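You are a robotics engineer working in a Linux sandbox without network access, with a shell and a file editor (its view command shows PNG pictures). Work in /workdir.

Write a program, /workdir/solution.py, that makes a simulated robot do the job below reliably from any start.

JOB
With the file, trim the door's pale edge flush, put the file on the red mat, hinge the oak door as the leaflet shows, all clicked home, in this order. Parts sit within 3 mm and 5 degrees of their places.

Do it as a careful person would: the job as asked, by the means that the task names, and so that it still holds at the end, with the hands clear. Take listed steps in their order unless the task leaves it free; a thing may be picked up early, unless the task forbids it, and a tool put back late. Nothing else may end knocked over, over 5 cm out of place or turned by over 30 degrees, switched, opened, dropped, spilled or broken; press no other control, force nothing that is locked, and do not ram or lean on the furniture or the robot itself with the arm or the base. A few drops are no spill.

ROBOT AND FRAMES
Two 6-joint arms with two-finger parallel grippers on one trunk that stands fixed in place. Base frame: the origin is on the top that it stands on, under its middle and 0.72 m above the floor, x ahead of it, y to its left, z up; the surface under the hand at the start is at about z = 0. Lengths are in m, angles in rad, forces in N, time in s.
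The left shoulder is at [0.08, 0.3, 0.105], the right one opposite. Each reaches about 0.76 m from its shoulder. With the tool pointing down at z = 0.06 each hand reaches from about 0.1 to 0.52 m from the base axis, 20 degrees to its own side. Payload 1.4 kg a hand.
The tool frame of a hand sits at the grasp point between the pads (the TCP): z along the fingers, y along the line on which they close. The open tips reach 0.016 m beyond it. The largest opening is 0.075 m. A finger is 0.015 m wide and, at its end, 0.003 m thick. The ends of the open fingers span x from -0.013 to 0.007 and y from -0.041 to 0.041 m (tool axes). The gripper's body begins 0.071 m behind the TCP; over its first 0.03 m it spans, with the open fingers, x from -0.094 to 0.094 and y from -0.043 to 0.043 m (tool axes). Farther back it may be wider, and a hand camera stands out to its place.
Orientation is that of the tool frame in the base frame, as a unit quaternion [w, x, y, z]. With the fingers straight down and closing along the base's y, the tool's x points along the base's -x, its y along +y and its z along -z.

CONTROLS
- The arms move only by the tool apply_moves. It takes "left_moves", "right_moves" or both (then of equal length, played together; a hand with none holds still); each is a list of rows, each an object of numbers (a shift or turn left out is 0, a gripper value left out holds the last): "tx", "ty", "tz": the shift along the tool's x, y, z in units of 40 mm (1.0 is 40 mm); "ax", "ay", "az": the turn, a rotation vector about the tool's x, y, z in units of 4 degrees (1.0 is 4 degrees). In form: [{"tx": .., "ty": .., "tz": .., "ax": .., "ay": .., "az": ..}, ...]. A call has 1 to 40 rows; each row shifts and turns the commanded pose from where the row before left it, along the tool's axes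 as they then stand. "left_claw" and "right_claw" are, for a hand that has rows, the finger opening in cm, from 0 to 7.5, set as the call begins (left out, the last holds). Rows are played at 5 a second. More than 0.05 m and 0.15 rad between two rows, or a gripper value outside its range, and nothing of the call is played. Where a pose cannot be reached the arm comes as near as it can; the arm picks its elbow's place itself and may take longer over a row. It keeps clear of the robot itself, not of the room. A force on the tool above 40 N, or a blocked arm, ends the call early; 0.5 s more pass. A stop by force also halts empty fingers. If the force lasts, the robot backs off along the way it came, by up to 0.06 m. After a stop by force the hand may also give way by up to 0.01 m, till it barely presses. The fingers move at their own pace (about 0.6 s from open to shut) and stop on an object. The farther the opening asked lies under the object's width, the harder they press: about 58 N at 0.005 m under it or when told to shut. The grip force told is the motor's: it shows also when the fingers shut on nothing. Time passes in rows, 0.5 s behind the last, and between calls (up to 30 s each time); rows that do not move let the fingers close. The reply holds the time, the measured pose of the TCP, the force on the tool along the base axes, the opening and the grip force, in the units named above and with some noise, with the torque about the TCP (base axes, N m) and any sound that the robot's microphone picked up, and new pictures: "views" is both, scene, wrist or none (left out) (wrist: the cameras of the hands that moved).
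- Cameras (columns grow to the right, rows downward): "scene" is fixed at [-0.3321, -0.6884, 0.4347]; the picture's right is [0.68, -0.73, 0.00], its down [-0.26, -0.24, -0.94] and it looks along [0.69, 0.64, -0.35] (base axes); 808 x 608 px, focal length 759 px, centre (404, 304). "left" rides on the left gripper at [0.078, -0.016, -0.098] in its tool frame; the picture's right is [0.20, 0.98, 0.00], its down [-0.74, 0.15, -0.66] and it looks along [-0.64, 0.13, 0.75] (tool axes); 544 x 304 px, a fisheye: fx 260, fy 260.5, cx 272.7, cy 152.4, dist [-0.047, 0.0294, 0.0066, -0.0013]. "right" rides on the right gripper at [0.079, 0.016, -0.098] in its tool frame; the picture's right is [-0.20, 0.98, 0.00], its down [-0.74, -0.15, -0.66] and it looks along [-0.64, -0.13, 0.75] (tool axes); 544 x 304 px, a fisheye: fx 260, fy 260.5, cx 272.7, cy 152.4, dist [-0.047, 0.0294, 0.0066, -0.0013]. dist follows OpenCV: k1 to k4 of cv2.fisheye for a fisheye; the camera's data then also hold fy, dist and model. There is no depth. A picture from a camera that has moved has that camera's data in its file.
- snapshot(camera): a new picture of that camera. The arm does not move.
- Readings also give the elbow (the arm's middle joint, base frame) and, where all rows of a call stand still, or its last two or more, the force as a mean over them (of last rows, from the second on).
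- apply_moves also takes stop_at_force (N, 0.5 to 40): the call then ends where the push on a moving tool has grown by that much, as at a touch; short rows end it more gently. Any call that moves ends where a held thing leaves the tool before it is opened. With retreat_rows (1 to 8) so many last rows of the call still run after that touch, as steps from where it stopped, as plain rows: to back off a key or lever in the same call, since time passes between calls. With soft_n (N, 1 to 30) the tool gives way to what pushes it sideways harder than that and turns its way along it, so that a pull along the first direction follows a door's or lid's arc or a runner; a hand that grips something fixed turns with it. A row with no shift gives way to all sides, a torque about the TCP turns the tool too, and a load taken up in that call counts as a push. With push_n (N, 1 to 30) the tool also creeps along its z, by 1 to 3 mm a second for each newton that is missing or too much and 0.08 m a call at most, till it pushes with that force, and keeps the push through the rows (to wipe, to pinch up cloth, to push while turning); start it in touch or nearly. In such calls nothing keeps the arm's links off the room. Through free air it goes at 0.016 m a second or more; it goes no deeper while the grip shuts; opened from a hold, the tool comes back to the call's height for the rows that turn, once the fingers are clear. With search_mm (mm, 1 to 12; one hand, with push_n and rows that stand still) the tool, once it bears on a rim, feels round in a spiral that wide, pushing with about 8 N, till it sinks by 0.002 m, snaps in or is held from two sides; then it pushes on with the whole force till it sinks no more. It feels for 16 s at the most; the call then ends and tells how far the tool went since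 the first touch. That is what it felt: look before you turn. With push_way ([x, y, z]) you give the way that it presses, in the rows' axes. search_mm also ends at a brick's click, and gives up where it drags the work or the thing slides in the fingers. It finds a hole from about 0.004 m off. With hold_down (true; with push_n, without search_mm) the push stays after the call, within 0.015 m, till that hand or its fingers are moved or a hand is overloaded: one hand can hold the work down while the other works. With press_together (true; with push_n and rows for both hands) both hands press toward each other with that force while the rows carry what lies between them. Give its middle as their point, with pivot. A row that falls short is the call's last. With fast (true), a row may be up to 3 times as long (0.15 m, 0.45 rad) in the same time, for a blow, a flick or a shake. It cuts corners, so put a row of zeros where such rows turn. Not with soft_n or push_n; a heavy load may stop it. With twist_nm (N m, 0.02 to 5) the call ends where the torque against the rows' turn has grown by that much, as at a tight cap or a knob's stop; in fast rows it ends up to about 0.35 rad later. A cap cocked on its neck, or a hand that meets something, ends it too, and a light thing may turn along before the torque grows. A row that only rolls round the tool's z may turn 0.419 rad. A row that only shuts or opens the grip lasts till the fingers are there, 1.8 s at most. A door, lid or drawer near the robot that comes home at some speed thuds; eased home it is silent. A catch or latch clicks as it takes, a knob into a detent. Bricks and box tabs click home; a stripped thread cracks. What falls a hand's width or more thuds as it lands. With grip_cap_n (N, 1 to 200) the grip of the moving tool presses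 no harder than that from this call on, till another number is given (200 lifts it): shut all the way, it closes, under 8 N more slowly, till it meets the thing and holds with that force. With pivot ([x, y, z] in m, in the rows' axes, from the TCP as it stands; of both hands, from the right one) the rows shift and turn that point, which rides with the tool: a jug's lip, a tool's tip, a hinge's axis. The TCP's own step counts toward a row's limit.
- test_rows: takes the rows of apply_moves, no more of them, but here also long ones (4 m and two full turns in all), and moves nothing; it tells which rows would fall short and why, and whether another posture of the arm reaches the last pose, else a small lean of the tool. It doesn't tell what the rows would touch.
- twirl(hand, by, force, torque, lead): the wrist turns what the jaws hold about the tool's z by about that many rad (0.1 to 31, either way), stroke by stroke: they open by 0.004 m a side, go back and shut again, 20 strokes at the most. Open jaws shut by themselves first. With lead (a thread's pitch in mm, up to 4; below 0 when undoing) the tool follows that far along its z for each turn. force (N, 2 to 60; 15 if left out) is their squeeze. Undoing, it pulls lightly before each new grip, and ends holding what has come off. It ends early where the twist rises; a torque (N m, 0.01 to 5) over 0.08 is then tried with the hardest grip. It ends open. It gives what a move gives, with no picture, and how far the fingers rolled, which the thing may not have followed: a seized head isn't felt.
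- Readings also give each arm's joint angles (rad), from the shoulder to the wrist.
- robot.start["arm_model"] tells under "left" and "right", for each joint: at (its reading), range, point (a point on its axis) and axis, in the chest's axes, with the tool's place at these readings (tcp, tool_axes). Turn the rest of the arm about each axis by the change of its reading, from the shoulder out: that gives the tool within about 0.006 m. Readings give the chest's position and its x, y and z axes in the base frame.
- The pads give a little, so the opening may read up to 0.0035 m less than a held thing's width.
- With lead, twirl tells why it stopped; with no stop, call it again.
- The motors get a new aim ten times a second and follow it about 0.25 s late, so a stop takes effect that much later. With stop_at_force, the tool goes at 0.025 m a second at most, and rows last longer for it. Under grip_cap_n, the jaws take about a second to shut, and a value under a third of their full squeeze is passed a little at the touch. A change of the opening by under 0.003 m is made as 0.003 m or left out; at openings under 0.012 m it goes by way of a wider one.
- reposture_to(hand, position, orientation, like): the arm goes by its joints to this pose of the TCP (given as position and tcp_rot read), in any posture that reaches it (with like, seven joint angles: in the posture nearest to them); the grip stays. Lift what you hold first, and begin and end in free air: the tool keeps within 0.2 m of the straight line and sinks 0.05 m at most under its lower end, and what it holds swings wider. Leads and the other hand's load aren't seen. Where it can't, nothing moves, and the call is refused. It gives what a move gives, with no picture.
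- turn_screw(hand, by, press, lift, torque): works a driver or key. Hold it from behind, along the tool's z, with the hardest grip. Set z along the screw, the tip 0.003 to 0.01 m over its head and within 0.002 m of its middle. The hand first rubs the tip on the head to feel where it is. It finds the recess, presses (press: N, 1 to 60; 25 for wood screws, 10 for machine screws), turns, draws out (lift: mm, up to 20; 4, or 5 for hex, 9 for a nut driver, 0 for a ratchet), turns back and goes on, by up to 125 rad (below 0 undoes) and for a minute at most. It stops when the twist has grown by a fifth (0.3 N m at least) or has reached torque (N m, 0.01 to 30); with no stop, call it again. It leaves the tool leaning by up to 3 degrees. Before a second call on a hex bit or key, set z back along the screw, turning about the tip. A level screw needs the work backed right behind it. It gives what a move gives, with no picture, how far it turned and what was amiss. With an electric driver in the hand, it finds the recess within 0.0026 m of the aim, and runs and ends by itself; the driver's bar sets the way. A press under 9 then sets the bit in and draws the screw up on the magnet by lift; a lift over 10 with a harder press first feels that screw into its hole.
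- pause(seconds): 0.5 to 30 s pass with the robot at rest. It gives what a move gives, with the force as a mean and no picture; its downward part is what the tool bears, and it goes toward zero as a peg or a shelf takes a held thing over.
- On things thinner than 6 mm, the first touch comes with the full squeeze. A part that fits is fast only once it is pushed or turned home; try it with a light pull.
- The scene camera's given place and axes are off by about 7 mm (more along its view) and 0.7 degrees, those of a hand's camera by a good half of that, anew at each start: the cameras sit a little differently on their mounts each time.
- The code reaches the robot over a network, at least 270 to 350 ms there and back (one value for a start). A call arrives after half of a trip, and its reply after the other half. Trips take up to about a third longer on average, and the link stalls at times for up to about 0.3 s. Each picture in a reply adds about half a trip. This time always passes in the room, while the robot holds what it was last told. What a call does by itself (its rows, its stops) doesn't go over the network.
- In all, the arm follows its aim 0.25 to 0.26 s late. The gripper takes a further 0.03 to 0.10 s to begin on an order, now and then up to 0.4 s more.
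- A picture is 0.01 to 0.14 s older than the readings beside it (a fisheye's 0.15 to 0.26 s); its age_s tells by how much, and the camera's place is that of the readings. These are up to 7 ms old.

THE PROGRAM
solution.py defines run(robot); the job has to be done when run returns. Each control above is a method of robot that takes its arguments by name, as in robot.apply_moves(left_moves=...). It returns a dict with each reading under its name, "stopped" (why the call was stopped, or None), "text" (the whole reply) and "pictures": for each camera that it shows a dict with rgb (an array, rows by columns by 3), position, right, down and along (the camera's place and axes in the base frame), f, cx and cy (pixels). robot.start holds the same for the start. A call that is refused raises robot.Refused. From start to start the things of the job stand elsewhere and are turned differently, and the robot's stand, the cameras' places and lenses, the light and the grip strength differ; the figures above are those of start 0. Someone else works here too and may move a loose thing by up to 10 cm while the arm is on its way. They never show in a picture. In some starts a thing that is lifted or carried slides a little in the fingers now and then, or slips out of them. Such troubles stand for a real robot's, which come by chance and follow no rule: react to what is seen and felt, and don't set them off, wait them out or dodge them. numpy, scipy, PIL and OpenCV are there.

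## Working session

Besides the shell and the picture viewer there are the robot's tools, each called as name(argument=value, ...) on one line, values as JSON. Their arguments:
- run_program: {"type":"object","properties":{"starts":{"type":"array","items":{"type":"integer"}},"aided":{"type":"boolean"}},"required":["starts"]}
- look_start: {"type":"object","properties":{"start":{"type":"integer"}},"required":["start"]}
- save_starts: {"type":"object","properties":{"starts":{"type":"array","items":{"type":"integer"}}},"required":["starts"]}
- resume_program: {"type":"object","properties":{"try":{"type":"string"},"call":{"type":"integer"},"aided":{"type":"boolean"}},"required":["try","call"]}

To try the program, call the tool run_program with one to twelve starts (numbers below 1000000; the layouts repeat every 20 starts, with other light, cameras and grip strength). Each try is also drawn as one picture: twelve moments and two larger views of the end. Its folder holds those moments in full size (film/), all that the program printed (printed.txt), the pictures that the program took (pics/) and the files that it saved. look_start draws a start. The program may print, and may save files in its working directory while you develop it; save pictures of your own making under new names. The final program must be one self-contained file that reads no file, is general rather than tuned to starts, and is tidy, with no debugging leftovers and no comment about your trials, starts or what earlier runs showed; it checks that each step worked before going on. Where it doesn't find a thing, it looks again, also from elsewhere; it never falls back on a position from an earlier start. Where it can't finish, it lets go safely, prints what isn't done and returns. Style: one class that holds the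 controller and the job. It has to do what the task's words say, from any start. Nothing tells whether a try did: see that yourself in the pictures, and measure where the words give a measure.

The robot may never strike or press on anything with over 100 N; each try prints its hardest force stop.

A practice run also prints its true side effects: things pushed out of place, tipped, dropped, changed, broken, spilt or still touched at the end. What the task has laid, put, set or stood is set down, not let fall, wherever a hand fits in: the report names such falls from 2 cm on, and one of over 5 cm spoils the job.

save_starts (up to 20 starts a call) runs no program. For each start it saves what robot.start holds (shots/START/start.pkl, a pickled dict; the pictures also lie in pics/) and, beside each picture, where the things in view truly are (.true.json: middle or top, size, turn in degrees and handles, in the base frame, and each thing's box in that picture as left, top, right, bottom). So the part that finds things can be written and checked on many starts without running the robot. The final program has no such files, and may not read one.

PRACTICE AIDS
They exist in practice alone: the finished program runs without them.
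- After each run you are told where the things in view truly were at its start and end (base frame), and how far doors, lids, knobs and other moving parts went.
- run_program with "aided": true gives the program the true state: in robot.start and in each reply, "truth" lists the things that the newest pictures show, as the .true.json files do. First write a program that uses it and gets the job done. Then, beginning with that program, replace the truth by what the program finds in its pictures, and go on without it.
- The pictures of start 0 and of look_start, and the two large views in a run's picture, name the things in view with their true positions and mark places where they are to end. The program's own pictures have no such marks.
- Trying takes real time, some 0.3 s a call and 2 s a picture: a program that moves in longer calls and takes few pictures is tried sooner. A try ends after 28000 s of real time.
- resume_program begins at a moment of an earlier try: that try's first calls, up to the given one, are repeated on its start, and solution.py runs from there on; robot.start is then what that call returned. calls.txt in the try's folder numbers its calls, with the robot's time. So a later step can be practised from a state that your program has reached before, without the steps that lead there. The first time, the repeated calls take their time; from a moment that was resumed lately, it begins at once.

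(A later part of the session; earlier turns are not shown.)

```bash
cd /workdir; cat dev/src/00_head.py dev/src/40_arms.py dev/src/45_moves.py; cat dev/exp.py
```

```text
"""Files the oak door's edge band flush, puts the file back and fits hinges, pins and covers.

All places are in the board's frame: its origin lies on the table under the board's middle,
x points away from the robot and y to its left. Lengths are in m.
"""
import re
from types import SimpleNamespace as Record

import cv2
import numpy as np
from scipy.spatial.transform import Rotation

HANDS = ("left", "right")
EX, EY, EZ = np.eye(3)
ROW_UNITS = np.repeat([0.04, np.radians(4)], 3)

# The job board and what is fixed on it.
BOARD_HALF, BOARD_TOP = (0.175, 0.43), 0.018
MAT_Y, MAT_HALF, MAT_TOP = -0.305, (0.17, 0.118), 0.0205
DOOR_X, DOOR_HALF, DOOR_TOP = -0.05, (0.1, 0.15), 0.05
CUP_X, CUP_Y, CUP_RADIUS = 0.0275, 0.085, 0.0176
HOLE_X, HOLE_Y, HOLE_RADIUS = 0.018, 0.024, 0.00255
HOLDERS = {"hinge": ((-0.12, 0.235), (-0.12, 0.335)),
           "pin": ((0, 0.21), (0, 0.255), (0, 0.3), (0, 0.345)),
           "cover": ((0.075, 0.235), (0.075, 0.285))}
BOARD_BOX = ((-0.175, -0.43, 0), (0.175, 0.43, BOARD_TOP))
DOOR_BOX = ((-0.15, -0.15, 0.032), (0.05, 0.15, DOOR_TOP))
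EDGE_X = DOOR_X - DOOR_HALF[0]

# Where the hands look for loose things: first, and then if something is still missing.
NEAR_SPOTS = ((-0.2, -0.04), (-0.2, 0.15), (-0.2, 0.33), (-0.12, 0.46), (0.04, 0.46), (-0.04, 0.28))
FAR_SPOTS = ((0.08, 0.3), (0.06, 0.58), (-0.12, 0.58), (-0.3, 0.14), (-0.07, 0.08), (0.075, 0.12), (0.075, -0.06),
             (-0.07, -0.12), (-0.22, -0.2), (-0.05, -0.32), (-0.2, -0.45))

# Level places where a part can be set down to take it anew.
RESTING_SPOTS = ((-0.09, 0.09), (-0.09, 0), (-0.09, -0.09), (-0.04, 0.04), (-0.055, 0.2), (-0.05, 0.29), (-0.045, 0.385),
                 (0.05, 0.385), (-0.125, 0.285))

# Maps of heights cover this part of the table, a cell for each millimetre.
MAP_CORNER, MAP_SIZE = np.array([-0.55, -0.75]), (1000, 1600)

# On a hinge, from its cup's middle at the flange's underside: the flange's top and the cover's slot.
FLANGE_TOP, SLOT_X, ARM_TOP = 0.003, 0.0392, 0.022

# The leaflet's parts in their order, and where they sit, from the middle of a cup in the door's top.
SEATS = {"hinge": [(0, 0, 0)], "pin": [(HOLE_X - CUP_X, y, FLANGE_TOP) for y in (-HOLE_Y, HOLE_Y)],
         "cover": [(SLOT_X, 0, ARM_TOP)]}

# On the file, from its middle towards its tip: where it is held, and where its weight acts.
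FILE_GRIP, FILE_BALANCE = -0.045, -0.035

# For each kind of thing: its weight (N), how deep it must have sunk to count as in its hole, and the
# pushes that bring it home (N). A cover sits beyond the door's edge, where a harder push would tip the door.
WEIGHTS = {"file": 2.2, "hinge": 0.5, "pin": 0.0, "cover": 0.0}
SUNK = {"hinge": 0.005, "pin": 0.0022, "cover": 0.003}
PUSHES = {"pin": (18, 22, 26), "cover": (15, 18, 20.5)}

# The share of a thing's outline that close views must confirm before it counts as found.
SURE = {"file": 0.32, "hinge": 0.09, "pin": 0.13, "cover": 0.19}

# The part that is held is pushed home only if the upward part of the tool's axis is below this.
UPRIGHT = -0.85

# Grips that cost this much or more serve only to carry a part to a better place.
ROUGH = 2

# The gripper in the tool frame: sections (z, x from, x to, thickness) of a finger, the corner of
# the fingertips that the hand's camera sees, and the point about which a held thing turns.
FINGER = ((0.016, -0.003, 0.006, 0.003), (-0.005, -0.02, 0.006, 0.008), (-0.043, -0.054, 0.006, 0.027),
          (-0.072, -0.085, 0.006, 0.016))
TIP, PINCH = np.array([0.006, 0.0, 0.016]), np.array([0.0, 0.0, 0.011])

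# Balls (x, y, z, radius) which the robot keeps apart: on its left half in the base frame, and on the left
# hand and on one of its shut fingers in the tool frame.
BODY_BALLS = np.array([(62, 300, 101, 62), (68, 374, 41, 33), (67, 224, 42, 35), (54, 301, 48, 49), (12, 7, 34, 38),
                       (10, 8, 89, 19), (-48, -19, 161, 50), (-32, 81, 268, 2)]) / 1000
HAND_BALLS = np.array([(93, -24, -66, 0), (89, -18, -111, 15), (-44, 0, -145, 34), (-49, 0, -183, 36), (-61, 32, -235, 35),
                       (-32, 1, -79, 45), (-1, 43, -76, 5), (-1, -39, -79, 3), (-70, 13, -80, 30), (-75, -25, -77, 23)]) / 1000
FINGER_BALLS = np.array([(-2, -1, 8, 13), (1, 8, -29, 12), (-39, -6, -55, 36), (-84, 17, -61, 14), (0, 19, -58, 12)]) / 1000

# How much wider than a part the fingers open, and the ways in which a held part can shift and turn.
FINGER_ROOM, IN_FINGERS = 0.009, np.array([1, 0, 1, 0, 1, 0])

# The joints: the masses that they carry (kg), their motors' stiffness (N m / rad), the sag of the middle
# four that readings miss, under the arm's weight and under a push (rad / N m), how far friction lets them
# trail their aim, and half the first one's play.
LINK_MASSES = np.array([1.47, 0.98, 0.47, 0.4, 0.6])
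STIFFNESS = np.array([80.0, 80.0, 80.0, 10.0, 10.0, 10.0])
SAG = np.array([0.001, 0.0027, 0.014, 0.03])
GIVE = np.array([0.0007, 0.0002, 0.006, 0.0135])
TRAIL = np.radians([0.17, 0.47, 0.42, 0.22, 0.25, 0.25])
PLAY = np.radians(0.12)


class DoorJob:
    """The controller of both arms and the job that they do."""

    def __init__(self, robot):
        self.robot = robot
        self.reading = robot.start
        self.random = np.random.default_rng(0)
        self.board = np.eye(4)
        self.arms = {hand: self.make_arm(hand) for hand in HANDS}
        for hand, arm in self.arms.items():
            arm.aim = self.read_joints(hand)
        self.shapes, self.gripper, self.floor = make_shapes(), make_gripper(), make_floor()
        self.file_place = laid_file(np.array([(0, MAT_Y, 0)]), np.array([30.0]), self.floor)[0]
        self.parts, self.shunned, self.clicked = [], [], False

    # ------------------------------------------------------------------ the arms

    def make_arm(self, hand):
        """An arm's nominal chain with all joints at zero, and the errors that pictures will tell.

        They are: its base's shift (3), joint offsets (6), joint sag (4), the camera's turn (3), its base's lean (2).
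        """
        start = self.robot.start
        model, used = start["arm_model"][hand], [0, 1, 3, 4, 5, 6]
        chest = pose(start["chest position"], squared_up(np.array(start["chest axes"]).T))
        spread = np.r_[0.02, 0.02, 0.002, [0.03, 0.02, 0.03, 0.03, 0.03, 0.03], 0.4 * SAG, [0.007] * 3, 0.005, 0.008]
        arm = Record(used=used, limits=np.array(model["range"])[used],
                     points=apply(chest, np.array(model["point"])[used]),
                     axes=unit(np.array(model["axis"])[used]) @ chest[:3, :3].T,
                     tool=chest @ pose(model["tcp"], squared_up(np.array(model["tool_axes"]).T)),
                     mount=inverse(self.read_pose(hand)) @ make_view(start["pictures"][hand]).frame,
                     errors=np.r_[np.zeros(9), SAG, np.zeros(4), -0.015], doubt=np.diag(spread ** 2),
                     local=np.eye(4), play=0.0, strain=0.0, side=None, tips=[], sighted=False, parked=False, held=None)
        arm.tool, arm.points, arm.axes = self.chain(arm, -np.array(model["at"])[used])
        return arm

    def read_pose(self, hand):
        w, x, y, z = self.reading[hand + "_tcp_rot"]
        return pose(self.reading[hand + "_position"], Rotation.from_quat([x, y, z, w]).as_matrix())

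    def read_joints(self, hand):
        """The joint angles, sharpened by the tool's pose, which is told more finely."""
        arm = self.arms[hand]
        joints = np.array(self.reading[hand + "_joint angles"])[arm.used]
        tool, points, axes = self.chain(arm, joints)
        slopes = np.vstack([np.cross(axes, tool[:3, 3] - points).T / 1e-4, axes.T / 1e-3, np.eye(6) / 1e-3])
        miss = twist_between(tool, self.read_pose(hand)) / np.repeat([1e-4, 1e-3], 3)
        return joints + np.linalg.lstsq(slopes, np.r_[miss, np.zeros(6)], rcond=None)[0]

    def opening(self, hand):
        return self.reading[hand + "_grip_width"]

    @staticmethod
    def chain(arm, joints):
        """The tool's pose and the joints' points and axes in the base frame."""
        rotations = turn(arm.axes * joints[..., None])
        frames = pose(arm.points - (rotations @ arm.points[..., None])[..., 0], rotations)
        for i in range(1, 6):
            frames[..., i, :, :] = frames[..., i - 1, :, :] @ frames[..., i, :, :]
        points, axes = ((frames[..., :3, :3] @ vectors[..., None])[..., 0] for vectors in (arm.points, arm.axes))
        return frames[..., 5, :, :] @ arm.tool, points + frames[..., :3, 3], axes

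    @staticmethod
    def unchain(arm, tool):
        """The joint angles for a tool pose in the base frame: elbow up, the wrist ahead of the base."""
        base, shoulder, elbow, hand = arm.points[:4]
        wrist = np.array([arm.points[5, 0], base[1], arm.points[5, 2]])
        motion, mirror = tool @ inverse(arm.tool), np.diag([1, np.sign(base[1]), 1])
        way = (apply(motion, wrist) - base) @ mirror
        bearing = np.arctan2(way[..., 1], way[..., 0])
        rest = turn_about(EZ, -np.degrees(bearing)) @ mirror @ motion[..., :3, :3] @ mirror
        pitch = np.arctan2(-rest[..., 0, 1], -rest[..., 2, 1]) % (2 * np.pi)
        out = np.hypot(way[..., 0], way[..., 1]) + base[0] - shoulder[0] - length(wrist - hand) * np.sin(pitch)
        up = way[..., 2] + base[2] - shoulder[2] - length(wrist - hand) * np.cos(pitch)
        upper, fore = length(elbow - shoulder), length(hand - elbow)
        bend = np.arccos(np.clip((out ** 2 + up ** 2 - upper ** 2 - fore ** 2) / (2 * upper * fore), -1, 1))
        lean = np.arctan2(out, up) - np.arctan2(fore * np.sin(bend), upper + fore * np.cos(bend))
        bend = bend - np.arctan2(hand[0] - elbow[0], hand[2] - elbow[2])
        return np.stack([-bearing, lean, bend, pitch - lean - bend, np.arccos(np.clip(rest[..., 1, 1], -1, 1)),
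                         np.arctan2(-rest[..., 1, 0], rest[..., 1, 2])], -1)

    def loads(self, arm, joints):
        """Gravity's torque on each joint."""
        tool, points, axes = self.chain(arm, joints)
        ends = np.concatenate([points[..., 2:5, :], points[..., 4:, :]], -2)
        ends[..., 4, :] += 0.04 * tool[..., :3, 2]
        carried = np.triu(np.ones((6, 5)), -1) * LINK_MASSES
        levers = carried @ (points[..., 1:, :] + ends) / 2 - carried.sum(1)[:, None] * points
        return -9.81 * (axes[..., 0] * levers[..., 1] - axes[..., 1] * levers[..., 0])

    def true_chain(self, hand, joints):
        """Like chain, but with the arm's errors, in the board's frame."""
        arm = self.arms[hand]
        bent = joints + arm.errors[3:9] + np.r_[0, arm.errors[9:13], 0] * self.loads(arm, joints)
        tool, points, axes = self.chain(arm, bent + np.eye(6)[0] * arm.play)
        frame = self.base_frame(hand)
        return frame @ tool, apply(frame, points), axes @ frame[:3, :3].T

    def base_frame(self, hand):
        arm = self.arms[hand]
        lean = pose(arm.points[0], turn(np.r_[arm.errors[16:], 0])) @ pose(-arm.points[0])
        return shifted(inverse(self.board) @ lean, arm.errors[:3])

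    def foot(self, hand):
        """Where the arm stands on the table."""
        return apply(self.base_frame(hand), self.arms[hand].points[0]) * (1, 1, 0)

    def tool(self, hand):
        """Where the tool truly is: the arm's model, and what the last picture added to it."""
        arm = self.arms[hand]
        return self.true_chain(hand, self.read_joints(hand) - arm.strain)[0] @ arm.local

    def mount(self, hand):
        arm = self.arms[hand]
        return pose(TIP, turn(arm.errors[13:16])) @ pose(-TIP) @ arm.mount

    def solve(self, hand, target, rounds=3):
        """The joint readings that bring the tool to target; slack tells whether the arm can take them."""
        arm, back = self.arms[hand], inverse(self.base_frame(hand))
        wanted = self.unchain(arm, back @ target @ inverse(arm.local))
        joints = wanted - arm.errors[3:9]
        for _ in range(rounds):
            change = wanted - self.unchain(arm, back @ self.true_chain(hand, joints)[0])
            joints = joints + np.clip(change, -0.05, 0.05) * (wanted[..., 2:3] > 0.3)
        return joints

    def slack(self, hand, joints):
        """The angle left to the nearest joint limit, or to a stretched elbow."""
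        limits = self.arms[hand].limits
        return np.minimum(np.minimum(joints - limits[:, 0], limits[:, 1] - joints).min(-1), joints[..., 2] - 0.4)

    # ------------------------------------------------------------------ moves

    def send(self, hand, aims, step, rest=0, claw=None, picture=False, **options):
        """Leads the arm's aim through these joint angles; tells whether all rows ran."""
        arm = self.arms[hand]
        poses = [self.chain(arm, arm.aim)[0]]
        for arm.aim in aims:
            twist = twist_between(poses[-1], self.chain(arm, arm.aim)[0])
            count = int(np.ceil(max(length(twist[:3]) / step, length(twist[3:]) / 0.14, 1e-6)))
            poses += list(nudged(poses[-1], np.outer(np.arange(1, count + 1) / count, twist)))
        poses = np.array(poses + poses[-1:] * rest)
        twists = twist_between(np.eye(4), inverse(poses[:-1]) @ poses[1:])
        rows = [dict(zip(("tx", "ty", "tz", "ax", "ay", "az"), row)) for row in (twists / ROW_UNITS).round(5).tolist()]
        if claw is not None:
            options[hand + "_claw"] = float(np.clip(claw * 100, 0, 7.5))
        for first in range(0, len(rows), 40):
            views = "wrist" if picture and first + 40 >= len(rows) else "none"
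            before = self.read_joints(hand)
            self.reading = self.robot.apply_moves(**{hand + "_moves": rows[first:first + 40]}, views=views, **options)
            arm.play = np.clip(arm.play + before[0] - self.read_joints(hand)[0], -PLAY, PLAY)
            self.listen(self.reading)
            short = re.search(r"\(row (\d+):.*?short by ([\d.]+) m and ([\d.]+) rad", self.reading["text"])
            if self.reading["stopped"]:
                arm.aim = self.read_joints(hand)
                return False
            if short:
                row = first + int(short[1]) - 1
                sizes = length(twists[row].reshape(2, 3))
                missed = min(np.max(np.array(short.groups()[1:], float) / (sizes + 1e-4)), 1)
                arm.aim = self.unchain(arm, poses[row] @ nudged(np.eye(4), twists[row] * (1 - missed)))
                return False
        return True

    def listen(self, reply):
        self.clicked |= bool(re.search(r"heard:.*(snap|click)", reply["text"]))

    def torques(self, hand, joints, spot=PINCH, forces=0):
        """What the joints need to carry the held thing and to make these forces at the tool's spot."""
        held = self.arms[hand].held
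        tools, points, axes = self.true_chain(hand, joints)
        forces = forces + EZ * (WEIGHTS[held.shape.name] if held else 0)
        return (np.cross(axes, apply(tools, spot)[..., None, :] - points) @ forces[..., None])[..., 0]

    def astray(self, hand):
        """After a free move: how much farther the aim lies from the joints than friction and load explain."""
        arm, joints = self.arms[hand], self.read_joints(hand)
        return arm.aim - joints - arm.side * TRAIL - self.torques(hand, joints) / STIFFNESS

    def follow(self, hand, path, step, **options):
        """Takes the arm through free air along these joint readings, leading each joint by its friction."""
        arm, here, aims = self.arms[hand], self.read_joints(hand), []
        side, rest = (0, 0) if arm.side is None else (arm.side, self.astray(hand))
        play = arm.play
        for there in path:
            share = np.clip((there - here) / np.radians(0.1), -1, 1)
            side, play = side * (1 - abs(share)) + share, play * (1 - abs(share[0])) - share[0] * PLAY
            rest = rest * np.clip(1.3 - np.abs(there - here).max() / 0.05, 0, 1)
            aims.append(there + side * TRAIL + rest + np.eye(6)[0] * (arm.play - play))
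            here = there
        done = self.send(hand, aims + self.torques(hand, np.array(path)) / STIFFNESS, step, **options)
        arm.strain, arm.side = 0.0, side if done else None
        return done

    def move(self, hand, *targets, step=0.03, **options):
        """Straight moves from target to target."""
        path = self.solve(hand, np.array(targets))
        return self.slack(hand, path).min() > 0 and self.follow(hand, path, step, **options)

    def swing(self, hand, *stations, **options):
        """A move by the joints, through the joint readings of stations."""
        path, here = [], self.read_joints(hand)
        for there in stations:
            count = int(np.ceil(max(np.abs(there - here).max() / 0.09, 1)))
            path += list(np.linspace(here, there, count + 1)[1:])
            here = there
        return self.follow(hand, path, 0.045, **options)

    def press(self, hand, spot, targets, forces, **options):
        """A row for each tool pose and force: the joints' give makes that force at the tool's spot."""
        joints = self.solve(hand, targets)
        if self.slack(hand, joints).min() < 0:
            return False
        torques = self.torques(hand, joints, spot, forces).reshape(-1, 6)
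        strains = torques * np.r_[0, GIVE, 0]
        self.arms[hand].strain, self.arms[hand].side = strains[-1], None
        return self.send(hand, joints + torques / STIFFNESS + strains, 0.03, **options)

    def settle(self, hand, target, within=0.0005, tries=5):
        """Works the tool to target against the joints' friction; tells by how much it misses."""
        for attempt in range(tries + 1):
            miss = twist_between(self.tool(hand), target)
            off = max(length(miss[:3]), 0.04 * length(miss[3:]))
            if off < within or attempt == tries or not self.move(hand, target):
                return off

import os, time, glob
from util import *
class Cap(Exception): pass
class Spy:
    """counts calls, keeps replies"""
    def __init__(s,robot,n=0): s.n0=n; s.cap=10**9; s.t0=time.time(); s.wait=0; s.tcap=10**9; s.r=robot; s.start=robot.start; s.Refused=robot.Refused; s.n=n; s.job=None; s.last=robot.start; s.truth=robot.start.get('truth') or []
    def __getattr__(s,name):
        f=getattr(s.r,name)
        def g(**k):
            if s.n-s.n0>=s.cap or time.time()-s.t0>s.tcap: raise Cap()
            t=time.time(); o=f(**k); s.wait+=time.time()-t; s.n+=1; s.last=o
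            with open('log.pkl','ab') as F: pickle.dump((s.n,name,k,{a:b for a,b in o.items() if a!='pictures'}),F)
            if 'truth' in o and o.get('pictures'): s.truth=o['truth']
            odd=[l[:170] for l in o['text'].split('\n') if 'heard' in l or 'out of reach' in l]
            if o.get('stopped') or odd: say(s.n,'!!',(o.get('stopped') or '')[:170],*odd)
            return o
        return g
def say(*a):
    with open('trace.txt','a') as F: print(*a,file=F)
def mm(v,k=1): return np.round(np.asarray(v)*1e3,k).tolist() if k else np.round(np.asarray(v)*1e3).astype(int).tolist()
def tw(a,b): return np.round(twist_between(a,b)*[1e3,1e3,1e3,57.3,57.3,57.3],1).tolist()
def tilt(F): return np.degrees(np.arccos(np.clip(F[2,2],-1,1)))
def tp(T): return 'y%.0f p%.0f s%.0f'%(np.degrees(np.arctan2(-T[0,1],T[1,1])),np.degrees(np.arcsin(-T[2,0])),np.degrees(np.arcsin(T[2,1])))
def ps(F): return '%s t%.0f h%.0f'%(mm(F[:3,3],0),tilt(F),heading(F))
class Exp(DoorJob):
    def __init__(s,robot,resume=None):
        if resume:
            s.__dict__.update(load(resume)); n=s.robot; s.robot=Spy(robot,n[0]); s.robot.start=n[1]; s.nv=1000; s.reading=robot.start
            s.shapes,s.floor,s.gripper=make_shapes(),make_floor(),make_gripper()
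            for p in s.parts: p.shape=s.shapes[p.shape.name]; p.in_hole=getattr(p,"in_hole",False)
            s.clicked=False; s.file_place=laid_file(np.array([(0,MAT_Y,0)]),np.array([30.]),s.floor)[0]
            for a in s.arms.values(): a.side=getattr(a,'side',None)
        else:
            super().__init__(Spy(robot)); s.nv=0
            s.num=int(os.getcwd().split('start')[1].split('_')[0]); s.origin=true_board(s.num)
    def checkpoint(s,name):
        d=dict(s.__dict__); d['robot']=(s.robot.n,s.robot.start)
        for k in ('shapes','floor','gripper'): d.pop(k)
        pickle.dump(d,open(f'ck_{name}.pkl','wb')); (name[0]!='p') and say('checkpoint',name,'call',s.robot.n,s.clock())
    def look(s,hand,*a,**k):
        v=super().look(hand,*a,**k); s.nv+=1
        d=Record(**{k:x for k,x in vars(v).items() if k not in('smooth','blocked','gripper')}); d.truth=s.robot.truth; d.origin=s.origin; d.opening=s.opening(hand); d.call=s.robot.n
        d.mount=s.mount(hand); h=s.arms[hand].held; d.held=h and (h.shape.name,h.in_hand); d.parts=[(p.shape.name,p.pose,p.seated) for p in s.parts if p is not h]
        pickle.dump(d,open(f'v{s.nv:03d}.pkl','wb')); s.last=v
        if v.agree<.6 or length(v.twist[:3])>.003 and s.nv>8 and not np.any(s.arms[hand].strain): say(s.robot.n,f'   look v{s.nv} agree {v.agree:.2f} twist',mm(v.twist[:3]))
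        return v
    def vs(s,shape,F):
        L=[t for t in s.robot.truth if t['name'].split()[-1]==shape.name and 'goal' not in t['name']]
        if not L or F is None: return 'no truth'
        c=apply(F,shape.corners); c=(c.min(0)+c.max(0))/2 if 0 else apply(F,shape.middle)
        t=min(L,key=lambda t:length(np.array(t['centre'])-s.origin-c))
        return 'err %s t%s y%s'%(mm(c+s.origin-t['centre']),t['tilt'],t['yaw'])
    def note(s,what,*a):
        n=s.robot.n
        if what in('examine','hover'): p,F,sh=a; say(n,f'v{s.nv}',what,p.shape.name,F is not None and ps(F),'share %.2f'%sh,s.vs(p.shape,F),*(['moved',tw(p.pose,F)] if what=='hover' else []))
        elif what=='in hand':
            p,F,sh=a; h=[h for h in HANDS if s.arms[h].held is p][0]; d=tw(p.in_hand,F)
            say(n,f'v{s.nv}',' in hand',d[0::2],'share %.2f'%sh,'agree %.2f'%s.last.agree,ps(s.tool(h)@F),s.vs(p.shape,s.tool(h)@F))
        elif what=='shut': p,h,T=a; say(n,' shut miss',tw(T,s.tool(h)),'w',s.opening(h))
        elif what=='shake': h,F,d=a; H=s.held_pose(h); say(n,f'v{s.nv}   shake drift',mm(d),'seen',tw(F,H),'agree %.2f'%s.last.agree,s.vs(s.arms[h].held.shape,H))
        elif what=='push': say(n,'   push',a[2],tw(a[1],s.tool(a[0]))[:3],'F',s.reading[a[0]+'_force'])
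        elif what=='stroked': say(n,'   stroked',tw(a[0],s.held_pose('right')),'pull %.1f'%a[1])
        elif what=='touch': H=s.held_pose(a[0]); say(n,f'v{s.nv}   touch',tw(a[1],H)[:3],'agree %.2f'%s.last.agree,s.vs(s.arms[a[0]].held.shape,H))
        elif what=='rub':
            h,F,w,goal,sl,ld=a; B=np.array([w,np.cross(EZ,w),EZ]); H=s.held_pose(h); S=s.arms[h].held.shape
            T=[t['centre']-s.origin-apply(F,S.middle) for t in s.robot.last.get('truth') or [] if t['name'].endswith(S.name)]
            say(n,'   rub goal',mm(goal),'at',mm(B@(H-F)[:3,3]),'true',T and mm(B@min(T,key=length),0),'slack',mm(sl),'lead',mm(B[:2]@ld))
        elif what=='plan':
            p,q=a; G=p.shape.grips.frames[q.grip]; s.checkpoint(f'p{n}')
            say(n,'PLAN',p.shape.name,ps(p.pose),'c %.1f'%q.cost,q.hand,'g%.0f/%.1f'%(p.shape.grips.widths[q.grip]*1e3,p.shape.grips.costs[q.grip]),tp(p.pose@q.twin@G),'->',ps(q.target),tp(q.target@G),'final' if q.final else 'stage')
        elif what=='ridges': say(n,'ridges',np.round(a[0][::5]*100).astype(int).tolist())
        else: say(n,'  ',what,*[np.round(x,3) if not isinstance(x,str) else x for x in a])
    def trim_edge(s):
        s.checkpoint('trim'); return super().trim_edge()
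    def hinge_door(s):
        s.checkpoint('hinge'); return super().hinge_door()

    def clock(s): return 'real %.0f wait %.0f cpu %.0f'%(time.time()-s.robot.t0,s.robot.wait,time.process_time())
    def go(s,f,calls=700,secs=2400):
        import cProfile,traceback
        s.robot.cap,s.robot.tcap=calls,secs; pr=cProfile.Profile(time.process_time)
        try: say('RESULT',pr.runcall(f))
        except Cap: say('CAPPED')
        except Exception: say(traceback.format_exc())
        pr.dump_stats('prof'); say('end call',s.robot.n,s.clock()); print(*open('trace.txt').readlines()[-2:])
```

```bash
cd /workdir; cat dev/src/47_room.py dev/src/50_sight.py; cat dev/util.py dev/t97.py dev/e20.py
```

```text
    # ------------------------------------------------------------------ keeping clear of things

    def ground(self, without=None):
        """The heights of the floor and of the known things that lie on it."""
        things = np.zeros_like(self.floor)
        solids = [apply(part.pose, solid.corners) for part in self.parts for solid in part.shape.solids
                  if part is not without and part.in_hand is None]
        for corners in sorted(solids, key=lambda corners: corners[:, 2].max()):
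            draw_level(things, corners[:, :2], corners[:, 2].max())
        return np.maximum(self.floor, things)

    def room(self, without=None):
        """Height maps of all that stands on the table: a tight and a loose one for poses, and one for routes."""
        ground, (tall, feet) = self.ground(without), np.zeros((2,) + MAP_SIZE, np.float32)
        leaflets = np.arange(MAP_SIZE[0]) / 1000 + MAP_CORNER[0] - BOARD_HALF[0] + 0.002
        tall += np.clip(2.7 * leaflets, 0, 0.3)[:, None]
        for hand in HANDS:
            draw_level(tall, rectangle(-0.035, 0.035, 0.095), 0.004, self.foot(hand)[:2])
            draw_level(tall, circle(0.051), 0.3, self.foot(hand)[:2])
            draw_level(feet, rectangle(-0.045, 0.045, 0.113), 0.075, self.foot(hand)[:2])
        draw_level(tall, circle(0.055), 0.5, inverse(self.board)[:2, 3])
        maps = [np.maximum(widened(ground, cells), widened(tall, more)) for cells, more in ((1, 7), (4, 10), (12, 0))]
        return maps[:2] + [np.maximum(maps[2], feet)]

    def gripper_points(self, tools, openings):
        openings = np.asarray(openings)[..., None, None]
        return apply(tools, self.gripper.points + openings / 2 * self.gripper.sides[:, None] * EY)

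    def elbow_room(self, hand, joints, openings):
        """How far the hand stays from the limit that the robot keeps round itself, and from the other arm."""
        arm = self.arms[hand]
        mirror = np.array([1, np.sign(arm.points[0, 1]), 1])
        balls = np.vstack([HAND_BALLS, FINGER_BALLS, FINGER_BALLS * (1, -1, 1, 1)])
        sides = np.repeat((0, 0.5, -0.5), (len(HAND_BALLS), len(FINGER_BALLS), len(FINGER_BALLS)))[:, None] * EY
        middles = apply(self.chain(arm, joints)[0], (balls[:, :3] + np.asarray(openings)[..., None, None] * sides) * mirror)
        other = middles - arm.points[0] * (1, -1, 0)
        gaps = length(other - np.minimum(other[..., 2:], 0.35) * EZ) - 0.075
        middles[..., 1] = np.abs(middles[..., 1])
        for ball in BODY_BALLS:
            gaps = np.minimum(gaps, length(middles - ball[:3]) - ball[3])
        return (gaps - balls[:, 3]).min(-1)

    def pose_costs(self, hand, tools, openings, room, margin=0.0):
        """How awkward each tool pose is; infinite where it is out of reach or has less than margin under it."""
        costs, openings = np.full(len(tools), np.inf), np.broadcast_to(openings, len(tools))
        for first in range(0, len(tools), 4000):
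            joints, raised = (self.solve(hand, shifted(tools[first:first + 4000], lift * EZ), 0) for lift in (0, 0.03))
            slack = np.minimum(self.slack(hand, joints), self.slack(hand, raised) + 0.03)
            some, joints, slack = first + np.flatnonzero(slack > 0.05), joints[slack > 0.05], slack[slack > 0.05]
            points = self.gripper_points(tools[some], openings[some]) - np.outer(self.gripper.margins, EZ)
            tight, loose = (gap_under(heights, points) - margin for heights in room[:2])
            free = self.elbow_room(hand, joints, openings[some])
            lean = np.degrees(np.arccos(-tools[some, 2, 2].clip(-1, 1)))
            cost = 0.06 / slack + (lean / 45) ** 2 + 0.15 * joints[:, 5] ** 2 + 2 * np.clip(1 - free / 0.025, 0, 1)
            cost += np.clip(-loose / 0.002, 0, 1) + np.clip(1 - tight / 0.0015, 0, 1)
            costs[some] = np.where((tight > 0) & (free > 0), cost, np.inf)
        for other, tool in self.shunned:
            apart = length(tools[:, :3, 3] - tool[:3, 3]) / 0.03 + (3 - (tools * tool)[:, :3, :3].sum((1, 2))) / 0.15
            costs += 6 * np.clip(1 - apart, 0, 1) * (other == hand)
        return costs

    def route(self, hand, stations, heights, margin):
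        """Joint readings through these stations, raised so that margin stays under the gripper and what it holds."""
        arm = self.arms[hand]
        path = np.vstack([np.linspace(first, second, int(np.abs(second - first).max() / 0.07) + 2)
                          for first, second in zip(stations, stations[1:])])
        tools = self.true_chain(hand, path)[0] @ arm.local
        points = [self.gripper_points(tools, opening) for opening in (self.opening(hand), 0.075 * (arm.held is None))]
        if arm.held is not None:
            points[1] = apply(tools @ arm.held.in_hand, arm.held.shape.outline)
        lifts = np.clip(margin - gap_under(heights, np.concatenate(points, 1)), 0, None)
        path = self.solve(hand, shifted(tools, cv2.dilate(lifts[:, None], np.ones((3, 1))) * EZ))
        ways = np.vstack([stations[0], path])
        fits = lifts.max() < 0.14 and all(room.min() > min(room[0] - 0.005, 0) for room in
                                          (self.slack(hand, ways), self.elbow_room(hand, ways, self.opening(hand)) + 0.005))
        return np.vstack([path, stations[-1]]) if fits else None

    def travel(self, hand, target, **options):
        """Takes the tool to target over all that is in its way, after the other hand has made room."""
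        other = HANDS[hand == "left"]
        if not self.arms[other].parked and not self.park(other):
            return False
        self.arms[hand].parked = False
        return self.go_over(hand, target, **options)

    def go_over(self, hand, target, **options):
        arm, heights = self.arms[hand], self.room()[2]
        arm.local = np.eye(4)
        here, there = self.read_joints(hand), self.solve(hand, target)
        middle = self.solve(hand, tool_pose(self.foot(hand) + (0.24, 0, 0.14), 0, 5))
        middle[0] = (here[0] + there[0]) / 2
        out, back = (np.r_[np.clip(0.5 * joints[0], -0.5, 0.5), joints[1:]] for joints in (here, there))
        wide = self.solve(hand, shifted(np.array([self.tool(hand), target]), (0.07, 0, 0.035)))
        for stations in ((here, there), (here, *wide, there), (here, middle, there), (here, wide[0], middle, there),
                         (here, middle, wide[1], there), (here, out, middle, back, there)):
            for margin in (0.05, 0.025, 0.008) if arm.held is None else (0.022, 0.008):
                path = self.route(hand, stations, heights, margin)
                if path is not None:
                    done = self.follow(hand, path, 0.045, rest=2, **options)
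                    arm.aim = arm.aim - (0.35 * self.astray(hand) if done else 0)
                    return done
        return False

    def park(self, hand):
        side = 1 if hand == "left" else -1
        self.arms[hand].parked = self.go_over(hand, tool_pose(self.foot(hand) + (0.2, side * 0.12, 0.18), side * 20, 5))
        return self.arms[hand].parked

    def gaze(self, hand, spot, swerve, distance, ahead=False):
        """A view of spot from about that distance; None if there is none.

        It looks about swerve degrees off the arm's own line or, with ahead, off the board's x axis.
        """
        way, eye = EX if ahead else spot - self.foot(hand), self.mount(hand)[:3, 3]
        turns, leans, choice = combinations(np.arange(-90, 91, 10.0), np.arange(-48, 41, 8.0), np.arange(6))
        scales, lows = np.array([(1, 1.12, 1.3, 1, 0.85, 0.7), (0, 0, 0, 1, 1, 1)])[:, choice.astype(int)]
        tools = tool_pose((0, 0, 0), np.degrees(np.arctan2(way[1], way[0])) + swerve + turns, 5 + leans + 12 * lows)
        aims = eye + unit(TIP + np.outer(0.012 + 0.023 * lows, EX) - eye) * distance * scales[:, None]
        tools = shifted(tools, spot - apply(tools, aims[:, None])[:, 0])
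        costs = self.pose_costs(hand, tools, 0.075, self.room(), 0.015) + np.abs(turns) / 20 + np.abs(leans) / 16
        costs += 8 * np.clip(scales - 1, 0, None) + 2 * np.clip(1 - scales, 0, None) + 0.6 * lows
        eyes = apply(tools, eye)
        costs[~unblocked(eyes, spot + 0.002 * EZ) | ahead & (unit(spot - eyes)[:, 0] < 0.38)] = np.inf
        if np.isfinite(costs.min()) and self.travel(hand, tools[costs.argmin()], claw=0.075, picture=True):
            return self.look(hand)
        return None

    def nearest_hands(self, spot):
        """The hands in the order in which they suit a look at spot; one that is at work comes first if it can."""
        return sorted(HANDS, key=lambda hand: length(spot - self.foot(hand)) + 0.12 * self.arms[hand].parked)

    def views_of(self, spot, swerves, distance, ahead=False):
        """Views of spot from several sides, by the first hand that gets any."""
        for hand in self.nearest_hands(spot):
            views = list(filter(None, (self.gaze(hand, spot, swerve, distance, ahead) for swerve in swerves)))
            if views:
                return views
        return []

    # ------------------------------------------------------------------ seeing where the hands are

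    def find_board(self, views, weights):
        """Lays the mat's outline over the red that the views show; tells whether it fits."""
        step, best = 0.004, (0, None)
        xs, ys = np.arange(0.0, 0.64, step), np.arange(-0.7, 0.25, step)
        size = np.round(np.array(MAT_HALF) * 2 / step).astype(int)
        outline = np.pad(np.ones(size, np.float32), 8, constant_values=-3)
        for yaw in np.radians(np.arange(-20, 21, 2)):
            grid = plane_grid(xs, ys, MAT_TOP) @ turn(EZ * yaw).T
            red = sum(weight * sample(redness(view.rgb), project(view, grid)) for view, weight in zip(views, weights))
            scores = cv2.GaussianBlur(cv2.matchTemplate(red, outline, cv2.TM_CCORR), (0, 0), 2)
            if scores.max() > best[0]:
                row, column = np.unravel_index(scores.argmax(), scores.shape) + (np.array(outline.shape) - 1) / 2
                middle = np.array([xs[0] + row * step, ys[0] + column * step - MAT_Y, 0])
                best = (scores.max(), pose(turn(EZ * yaw) @ middle, turn(EZ * yaw)))
        if best[0] < 0.15 * size.prod():
            return False
        self.board = best[1]
        return True

    def gripper_mask(self, view, tool, opening):
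        """Where the picture shows the gripper itself or lies outside the lens."""
        rows, columns = np.indices(view.rgb.shape[:2])
        mask = (np.hypot(columns - view.centre[0], rows - view.centre[1]) > 268).astype(np.uint8)
        mask[:2] = mask[-2:] = 1
        hulls = [[(x, y, -0.072) for x in (-0.09, 0.008) for y in np.linspace(-0.05, 0.05, 7)]]
        for sign in (1, -1):
            sections = [[(x, sign * (opening / 2 + y), z) for x in (back, front) for y in (0, thick)]
                        for z, back, front, thick in FINGER]
            hulls += [first + second for first, second in zip(sections, sections[1:])]
        for hull in hulls:
            fill_hull(mask, view, apply(tool, hull))
        return mask

    def calibrate_mount(self, hand, picture):
        """Places the camera on the hand by where it sees the open fingertips."""
        arm = self.arms[hand]
        view = make_view(picture, arm.mount)
        tips = TIP + np.outer((1, -1), EY) * (self.opening(hand) / 2 + 0.0015)
        found = [find_tip(view, pixel) for pixel in project(view, tips)]
        if any(pixel is None for pixel in found):
            return
        frame = arm.mount
        for _ in range(4):
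            miss = (project(view, tips, frame) - found).ravel()
            slopes = np.stack([(project(view, tips, shifted(frame, 1e-6 * axis)) - found).ravel() - miss
                               for axis in np.eye(3)], 1) / 1e-6
            frame = shifted(frame, -np.linalg.lstsq(slopes, miss, rcond=None)[0])
        if np.abs(miss).max() < 1.5 and length(frame[:3, 3] - arm.mount[:3, 3]) < 0.02:
            arm.tips.append(frame[:3, 3])
            arm.mount = pose(np.median(arm.tips, 0), frame[:3, :3])

    def picture(self, hand):
        """The picture that came with the last move, or else a new one."""
        pictures, self.reading = self.reading.get("pictures") or {}, dict(self.reading, pictures=None)
        if hand not in pictures:
            reply = self.robot.snapshot(camera=hand)
            self.listen(reply)
            pictures = reply["pictures"]
        return pictures[hand]

    def look(self, hand):
        """A picture from the hand, with the camera placed by the board's edges; an unstrained arm learns from it."""
        arm, picture = self.arms[hand], self.picture(hand)
        joints = self.read_joints(hand) - arm.strain
        if len(arm.tips) < 5 and self.opening(hand) > 0.07:
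            self.calibrate_mount(hand, picture)
        tool, points, axes = self.true_chain(hand, joints)
        view = make_view(picture, tool @ self.mount(hand))
        view.hand, view.smooth = hand, cv2.GaussianBlur(view.rgb.astype(np.float32), (0, 0), 0.7)
        view.gripper = self.gripper_mask(view, tool, self.opening(hand))
        view.blocked = cv2.dilate(self.hidden(view, tool), np.ones((9, 9), np.uint8))

        eye = view.frame[:3, 3]
        by_joint = np.vstack([np.cross(axes, eye - points).T, axes.T])
        by_mount = np.vstack([np.cross(tool[:3, :3].T, eye - apply(tool, TIP)).T, tool[:3, :3]])
        by_lean = np.vstack([np.cross((EX, EY), eye - points[0]).T, np.eye(3, 2)])
        slopes = np.hstack([np.eye(6, 3), by_joint, (by_joint * self.loads(arm, joints))[:, 1:5], by_mount, by_lean])
        doubt = slopes @ arm.doubt @ slopes.T + by_joint @ by_joint.T * 0.002 ** 2 + np.diag([4e-4] * 3 + [1e-3] * 3) ** 2
        doubt += (by_joint * arm.strain) @ (by_joint * arm.strain).T / 2
        fits = [fit_board(view, doubt, np.zeros(6), (7, 4, 3, 2.5))]
        if fits[0][2] < 0.9:
            twists = self.random.normal(size=(7, 6)) @ np.linalg.cholesky(doubt).T * np.linspace(0, 1.5, 7)[:, None]
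            fits += [fit_board(view, doubt, twist, (3, 2.5, 2.5)) for twist in twists]
        if max(fit[2] for fit in fits) < 0.7 or not arm.sighted:
            fits += [fit_board(view, doubt, twist, (7, 4, 3, 2.5)) for twist in rough_twists(view, 3 * doubt, self.random)]
        twist, left, view.agree = max(fits, key=lambda fit: fit[2])
        view.twist, view.doubt = twist, doubt
        if view.agree > (0.35 if arm.sighted else 0.6):
            gain = arm.doubt @ slopes.T @ np.linalg.inv(doubt) * (not np.any(arm.strain))
            arm.errors = arm.errors + gain @ twist
            arm.doubt = arm.doubt - gain @ (doubt - left) @ gain.T + np.diag(0.05 * gain @ twist) ** 2
            arm.sighted, view.frame, view.doubt = True, nudged(view.frame, twist), left
        view.tool = view.frame @ inverse(self.mount(hand))
        arm.local = inverse(self.true_chain(hand, joints)[0]) @ view.tool
        return view

    def hidden(self, view, tool):
        """Where the gripper or a known part may hide the board's edges."""
        mask, held = view.gripper.copy(), self.arms[view.hand].held
        for part in self.parts:
            frame = tool @ part.in_hand if part is held else part.pose
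            if (frame[:3, 3] - view.frame[:3, 3]) @ view.frame[:3, 2] > 0.03:
                for solid in part.shape.solids:
                    fill_hull(mask, view, apply(frame, solid.corners))
        return mask

    def get_bearings(self):
        """Finds the board, and lets each arm learn its errors from a few looks at it."""
        views, weights = [make_view(self.robot.start["pictures"][camera]) for camera in ("scene", "right")], [1, 0.2]
        for x, y in ((0.3, -0.3), (0.3, -0.15), (0.28, -0.42)):
            self.move("right", tool_pose((x, y, 0.22), 0, 15), rest=2, picture=True)
            views, weights = views + [make_view(self.picture("right"))], weights + [0.3]
            if self.find_board(views, weights):
                break
        else:
            return False
        for hand, side in (("right", -1), ("left", 1)):
            arm = self.arms[hand]
            stations = ((-0.05, 0.13, 0.2, -15, 15), (-0.1, 0.13, 0.13, -70, 10), (-0.03, 0.12, 0.12, 20, 20),
                        (-0.08, 0.25, 0.13, 0, 0), (-0.05, 0.05, 0.17, -30, 10), (-0.02, 0.2, 0.17, -45, 10))
            for count, (x, y, z, yaw, pitch) in enumerate(stations):
                joints = self.solve(hand, tool_pose((x, side * y, z), side * yaw, pitch))
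                if self.slack(hand, joints) > 0 and (count < 4 or not arm.sighted):
                    self.swing(hand, joints, rest=2, picture=True)
                    self.look(hand)
            if not arm.sighted:
                return False
            if hand == "right":
                self.board = self.board @ pose(-arm.errors[:3] * (1, 1, 0))
                arm.errors[:2] = 0
                self.park(hand)
        return True

import pickle, cv2, numpy as np
from job import *
np.set_printoptions(linewidth=200,suppress=True,precision=2)
def save(f,im): cv2.imwrite('/workdir/pics/'+f,np.ascontiguousarray(im[...,::-1] if im.ndim==3 else im))
def grid(ims,cols):
    h=max(i.shape[0] for i in ims); w=max(i.shape[1] for i in ims); r=(len(ims)+cols-1)//cols
    M=np.zeros((h*r,w*cols,3),np.uint8)
    for k,i in enumerate(ims): M[k//cols*h:k//cols*h+i.shape[0],k%cols*w:k%cols*w+i.shape[1]]=i if i.ndim==3 else i[...,None]
    return M
def load(f): return pickle.load(open(f,'rb'))
def start(s): return load(f'/workdir/shots/{s}/start.pkl')
def true_board(s):
    import json
    return np.array([t for t in json.load(open(f'/workdir/shots/{s%20}/pics/000_scene.true.json'))['things'] if 'board' in t['name']][0]['centre'][:2]+[0])
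def big(view,scale=1,gamma=1):
    return cv2.resize((255*(view.rgb/255.)**gamma).astype(np.uint8),None,fx=scale,fy=scale,interpolation=cv2.INTER_CUBIC)
def dots(im,view,P,scale=1,col=(0,255,0),r=1):
    for u in (project(view,P)+.5)*scale-.5:
        if abs(u).max()<1e4: cv2.circle(im,tuple(np.round(u*8).astype(int).tolist()),int(r*8),col,-1,cv2.LINE_AA,3)
    return im
def lines(im,view,Ls,scale=1,col=(0,255,0)):
    for L in Ls:
        uv=(project(view,L)+0.5)*scale-0.5
        cv2.polylines(im,[np.round(np.clip(uv,-5000,5000)*8).astype(np.int32)],False,col,1,cv2.LINE_AA,3)
    return im
def outline(im,mask,scale=1,col=(0,255,255)):
    m=cv2.resize(mask.astype(np.uint8),None,fx=scale,fy=scale,interpolation=cv2.INTER_NEAREST)
    cv2.drawContours(im,cv2.findContours(m,cv2.RETR_LIST,cv2.CHAIN_APPROX_NONE)[0],-1,col,1); return im
def offline(s):
    j=DoorJob(Record(start=start(s))); j.board=pose(true_board(s)); return j
def calls(d):
    out=[]
    with open(d+'/log.pkl','rb') as F:
        while True:
            try: out.append(pickle.load(F))
            except EOFError: return out
"""offline candidates on the first search of old runs, and on lost cases"""
from tv import *
import sys
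def mk(run,ns):
    j=offline(int(run[-3:])%20); V=[getv(run,n) for n in ns]; j.board=pose(V[0].origin)
    j.parts=[Record(shape=j.shapes[n],pose=F,in_hand=None,seated=s) for n,F,s in V[-1].parts]
    for v in V: v.blocked=cv2.dilate(j.hidden(v,v.tool),np.ones((9,9),np.uint8))
    return j,V
def show(j,V,name,lost=[]):
    S=j.shapes[name]; T=[np.array(t['centre'])-V[0].origin for v in V for t in v.truth if t['name'].endswith(name) and 'goal' not in t['name']]
    T=np.unique(np.round(T,3),axis=0); t=time.time(); C=j.candidates(S,V,lost); t=time.time()-t
    print('  ',name,len(T),'%.0fs'%t,[(mm(apply(F,S.middle),0) if e>.008 else round(e*1e3)) for F in C for e in [length(T-apply(F,S.middle)).min()]])
if __name__=='__main__':
    j,V=mk('031_start162',(84,85,86)); show(j,V,'hinge',[np.array([.045,-.085,.06])])
    for r in sys.argv[1:]:
        run='031_start'+r; n=min(int(l.split()[1][1:]) for l in open(f'/workdir/runs/{run}/trace.txt') if 'examine' in l)
        j,V=mk(run,range(n-7,n-1)); print(run)
        for name in HOLDERS: show(j,V,name)
from sub import sub
def between(f,a,b,new):
    f='/workdir/dev/src/'+f; s=open(f).read(); i=s.index(a); k=s.index(b,i); open(f,'w').write(s[:i]+new+s[k:])
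if __name__=='__main__':
  sub('00_head.py','''four that readings miss (rad / N m), how far friction lets them trail their aim, and half the first one's play.''',
  '''four that readings miss, under the arm's weight and under a push (rad / N m), how far friction lets them
# trail their aim, and half the first one's play.''')
  sub('00_head.py','''SAG = np.array([0.001, 0.0027, 0.014, 0.03])
''','''SAG = np.array([0.001, 0.0027, 0.014, 0.03])
GIVE = np.array([0.0007, 0.0002, 0.006, 0.0135])
''')
  sub('45_moves.py','strains = torques * np.r_[0, SAG, 0]','strains = torques * np.r_[0, GIVE, 0]')
  sub('50_sight.py','(by_joint * arm.strain).T / 4','(by_joint * arm.strain).T / 2')
  between('47_room.py','        draw_level(tall, circle(0.055)','    def gripper_points','''        draw_level(tall, circle(0.055), 0.5, inverse(self.board)[:2, 3])
        maps = [np.maximum(widened(np.maximum(self.floor, things), cells), widened(tall, more))
                for cells, more in ((1, 7), (4, 10), (12, 0))]
        return maps[:2] + [np.maximum(maps[2], feet)]

''')
  sub('47_room.py','things, tall = np.zeros_like(self.floor), np.zeros_like(self.floor)','things, tall, feet = np.zeros((3,) + MAP_SIZE, np.float32)')
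  sub('47_room.py','''            draw_level(tall, circle(0.051), 0.3, self.foot(hand)[:2])
''','''            draw_level(tall, circle(0.051), 0.3, self.foot(hand)[:2])
            draw_level(feet, rectangle(-0.045, 0.045, 0.113), 0.075, self.foot(hand)[:2])
''')
  sub('47_room.py','''        for stations in ((here, there), (here, middle, there), (here, out, middle, back, there)):
''','''        wide = self.solve(hand, shifted(np.array([self.tool(hand), target]), (0.07, 0, 0.035)))
        for stations in ((here, there), (here, *wide, there), (here, middle, there), (here, wide[0], middle, there),
                         (here, middle, wide[1], there), (here, out, middle, back, there)):
''')
  sub('30_shapes.py','''def filing_contact(yaw):
    """The point of the blade, just beyond the fingers, that bears on the door's edge."""
    ahead = 0.006 + (0.004 + 0.003 * np.abs(np.sin(np.radians(yaw)))) / np.cos(np.radians(yaw))''','''def filing_contact(yaw):
    """The point of the blade, just beyond the fingers, that bears on the door's edge."""
    ahead = 0.006 + 0.0045 / np.cos(np.radians(yaw))''')
  sub('30_shapes.py','''    """The file with its tip a little raised, on the edge at y or as near to that as it can go without running off."""
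    last = DOOR_HALF[1] - 0.022
    edge = np.stack(np.broadcast_arrays(EDGE_X, np.sign(yaw) * np.minimum(np.sign(yaw) * y, last), DOOR_TOP), -1)
''','''    """The file with its tip a little raised, on the edge at y or as near to that as it can go without running off.

    At the door's corner it keeps farther back, so that the fingers do not catch on that.
    """
    y = np.sign(yaw) * np.minimum(np.sign(yaw) * y, DOOR_HALF[1] - 0.022)
    edge = np.stack(np.broadcast_arrays(EDGE_X - 0.003 * (np.sign(yaw) * y < -0.12), y, DOOR_TOP), -1)
''')
  sub('80_job.py','np.arange(-47.5, 76, 5), (0, 0.01, 0.02, 0.03), ends)','np.arange(-27.5, 76, 5), (0, 0.01, 0.02, 0.03), ends)')
  sub('80_job.py',''' + np.abs(yaws - 50) / 80 + 300 * short
''',''' + 300 * short
        costs += np.abs(yaws - 45) / 80 + (np.clip(yaws - 52, 0, None) / 15) ** 2
''')
  between('80_job.py','        shares = np.tile(','    def find_file','''        shares, pulls = np.array([(0, 1 / 3, 2 / 3, 1, 1, 1, 2 / 3, 1 / 3, 0, 0), (1, 1, 1, 1, 0.7, -1, -1, -1, -1, -0.7)])
        contact, stroke = apply(file.in_hand, filing_contact(heading(first))), last[:3, 3] - first[:3, 3]
        start, pull, sound = first @ inverse(file.in_hand), 2.6, True
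        self.move("right", start, step=0.008)
        for trips in [1, 1, 1] + [3] * round(0.24 / length(stroke)):
            tools = shifted(start, np.outer(np.tile(shares, trips), stroke))
            forces = np.outer(np.tile(pulls, trips), pull * EY) + (0.6, 0, -6.5)
            sound = self.press("right", contact, tools, forces) and self.holds("right")
            miss = self.held_pose("right")[:3, 3] - first[:3, 3]
            self.note("stroked", first, pull)
            if not sound or abs(miss[2]) > 0.007:
                self.shunned.append(("right", start))
                sound = False
                break
            start, pull = shifted(start, -0.6 * miss[0] * EX), np.clip(pull + 100 * miss[1], 1.5, 4)
        if self.holds("right"):
            self.move("right", shifted(self.tool("right"), 0.012 * EZ), step=0.01)
        return sound

''')
```

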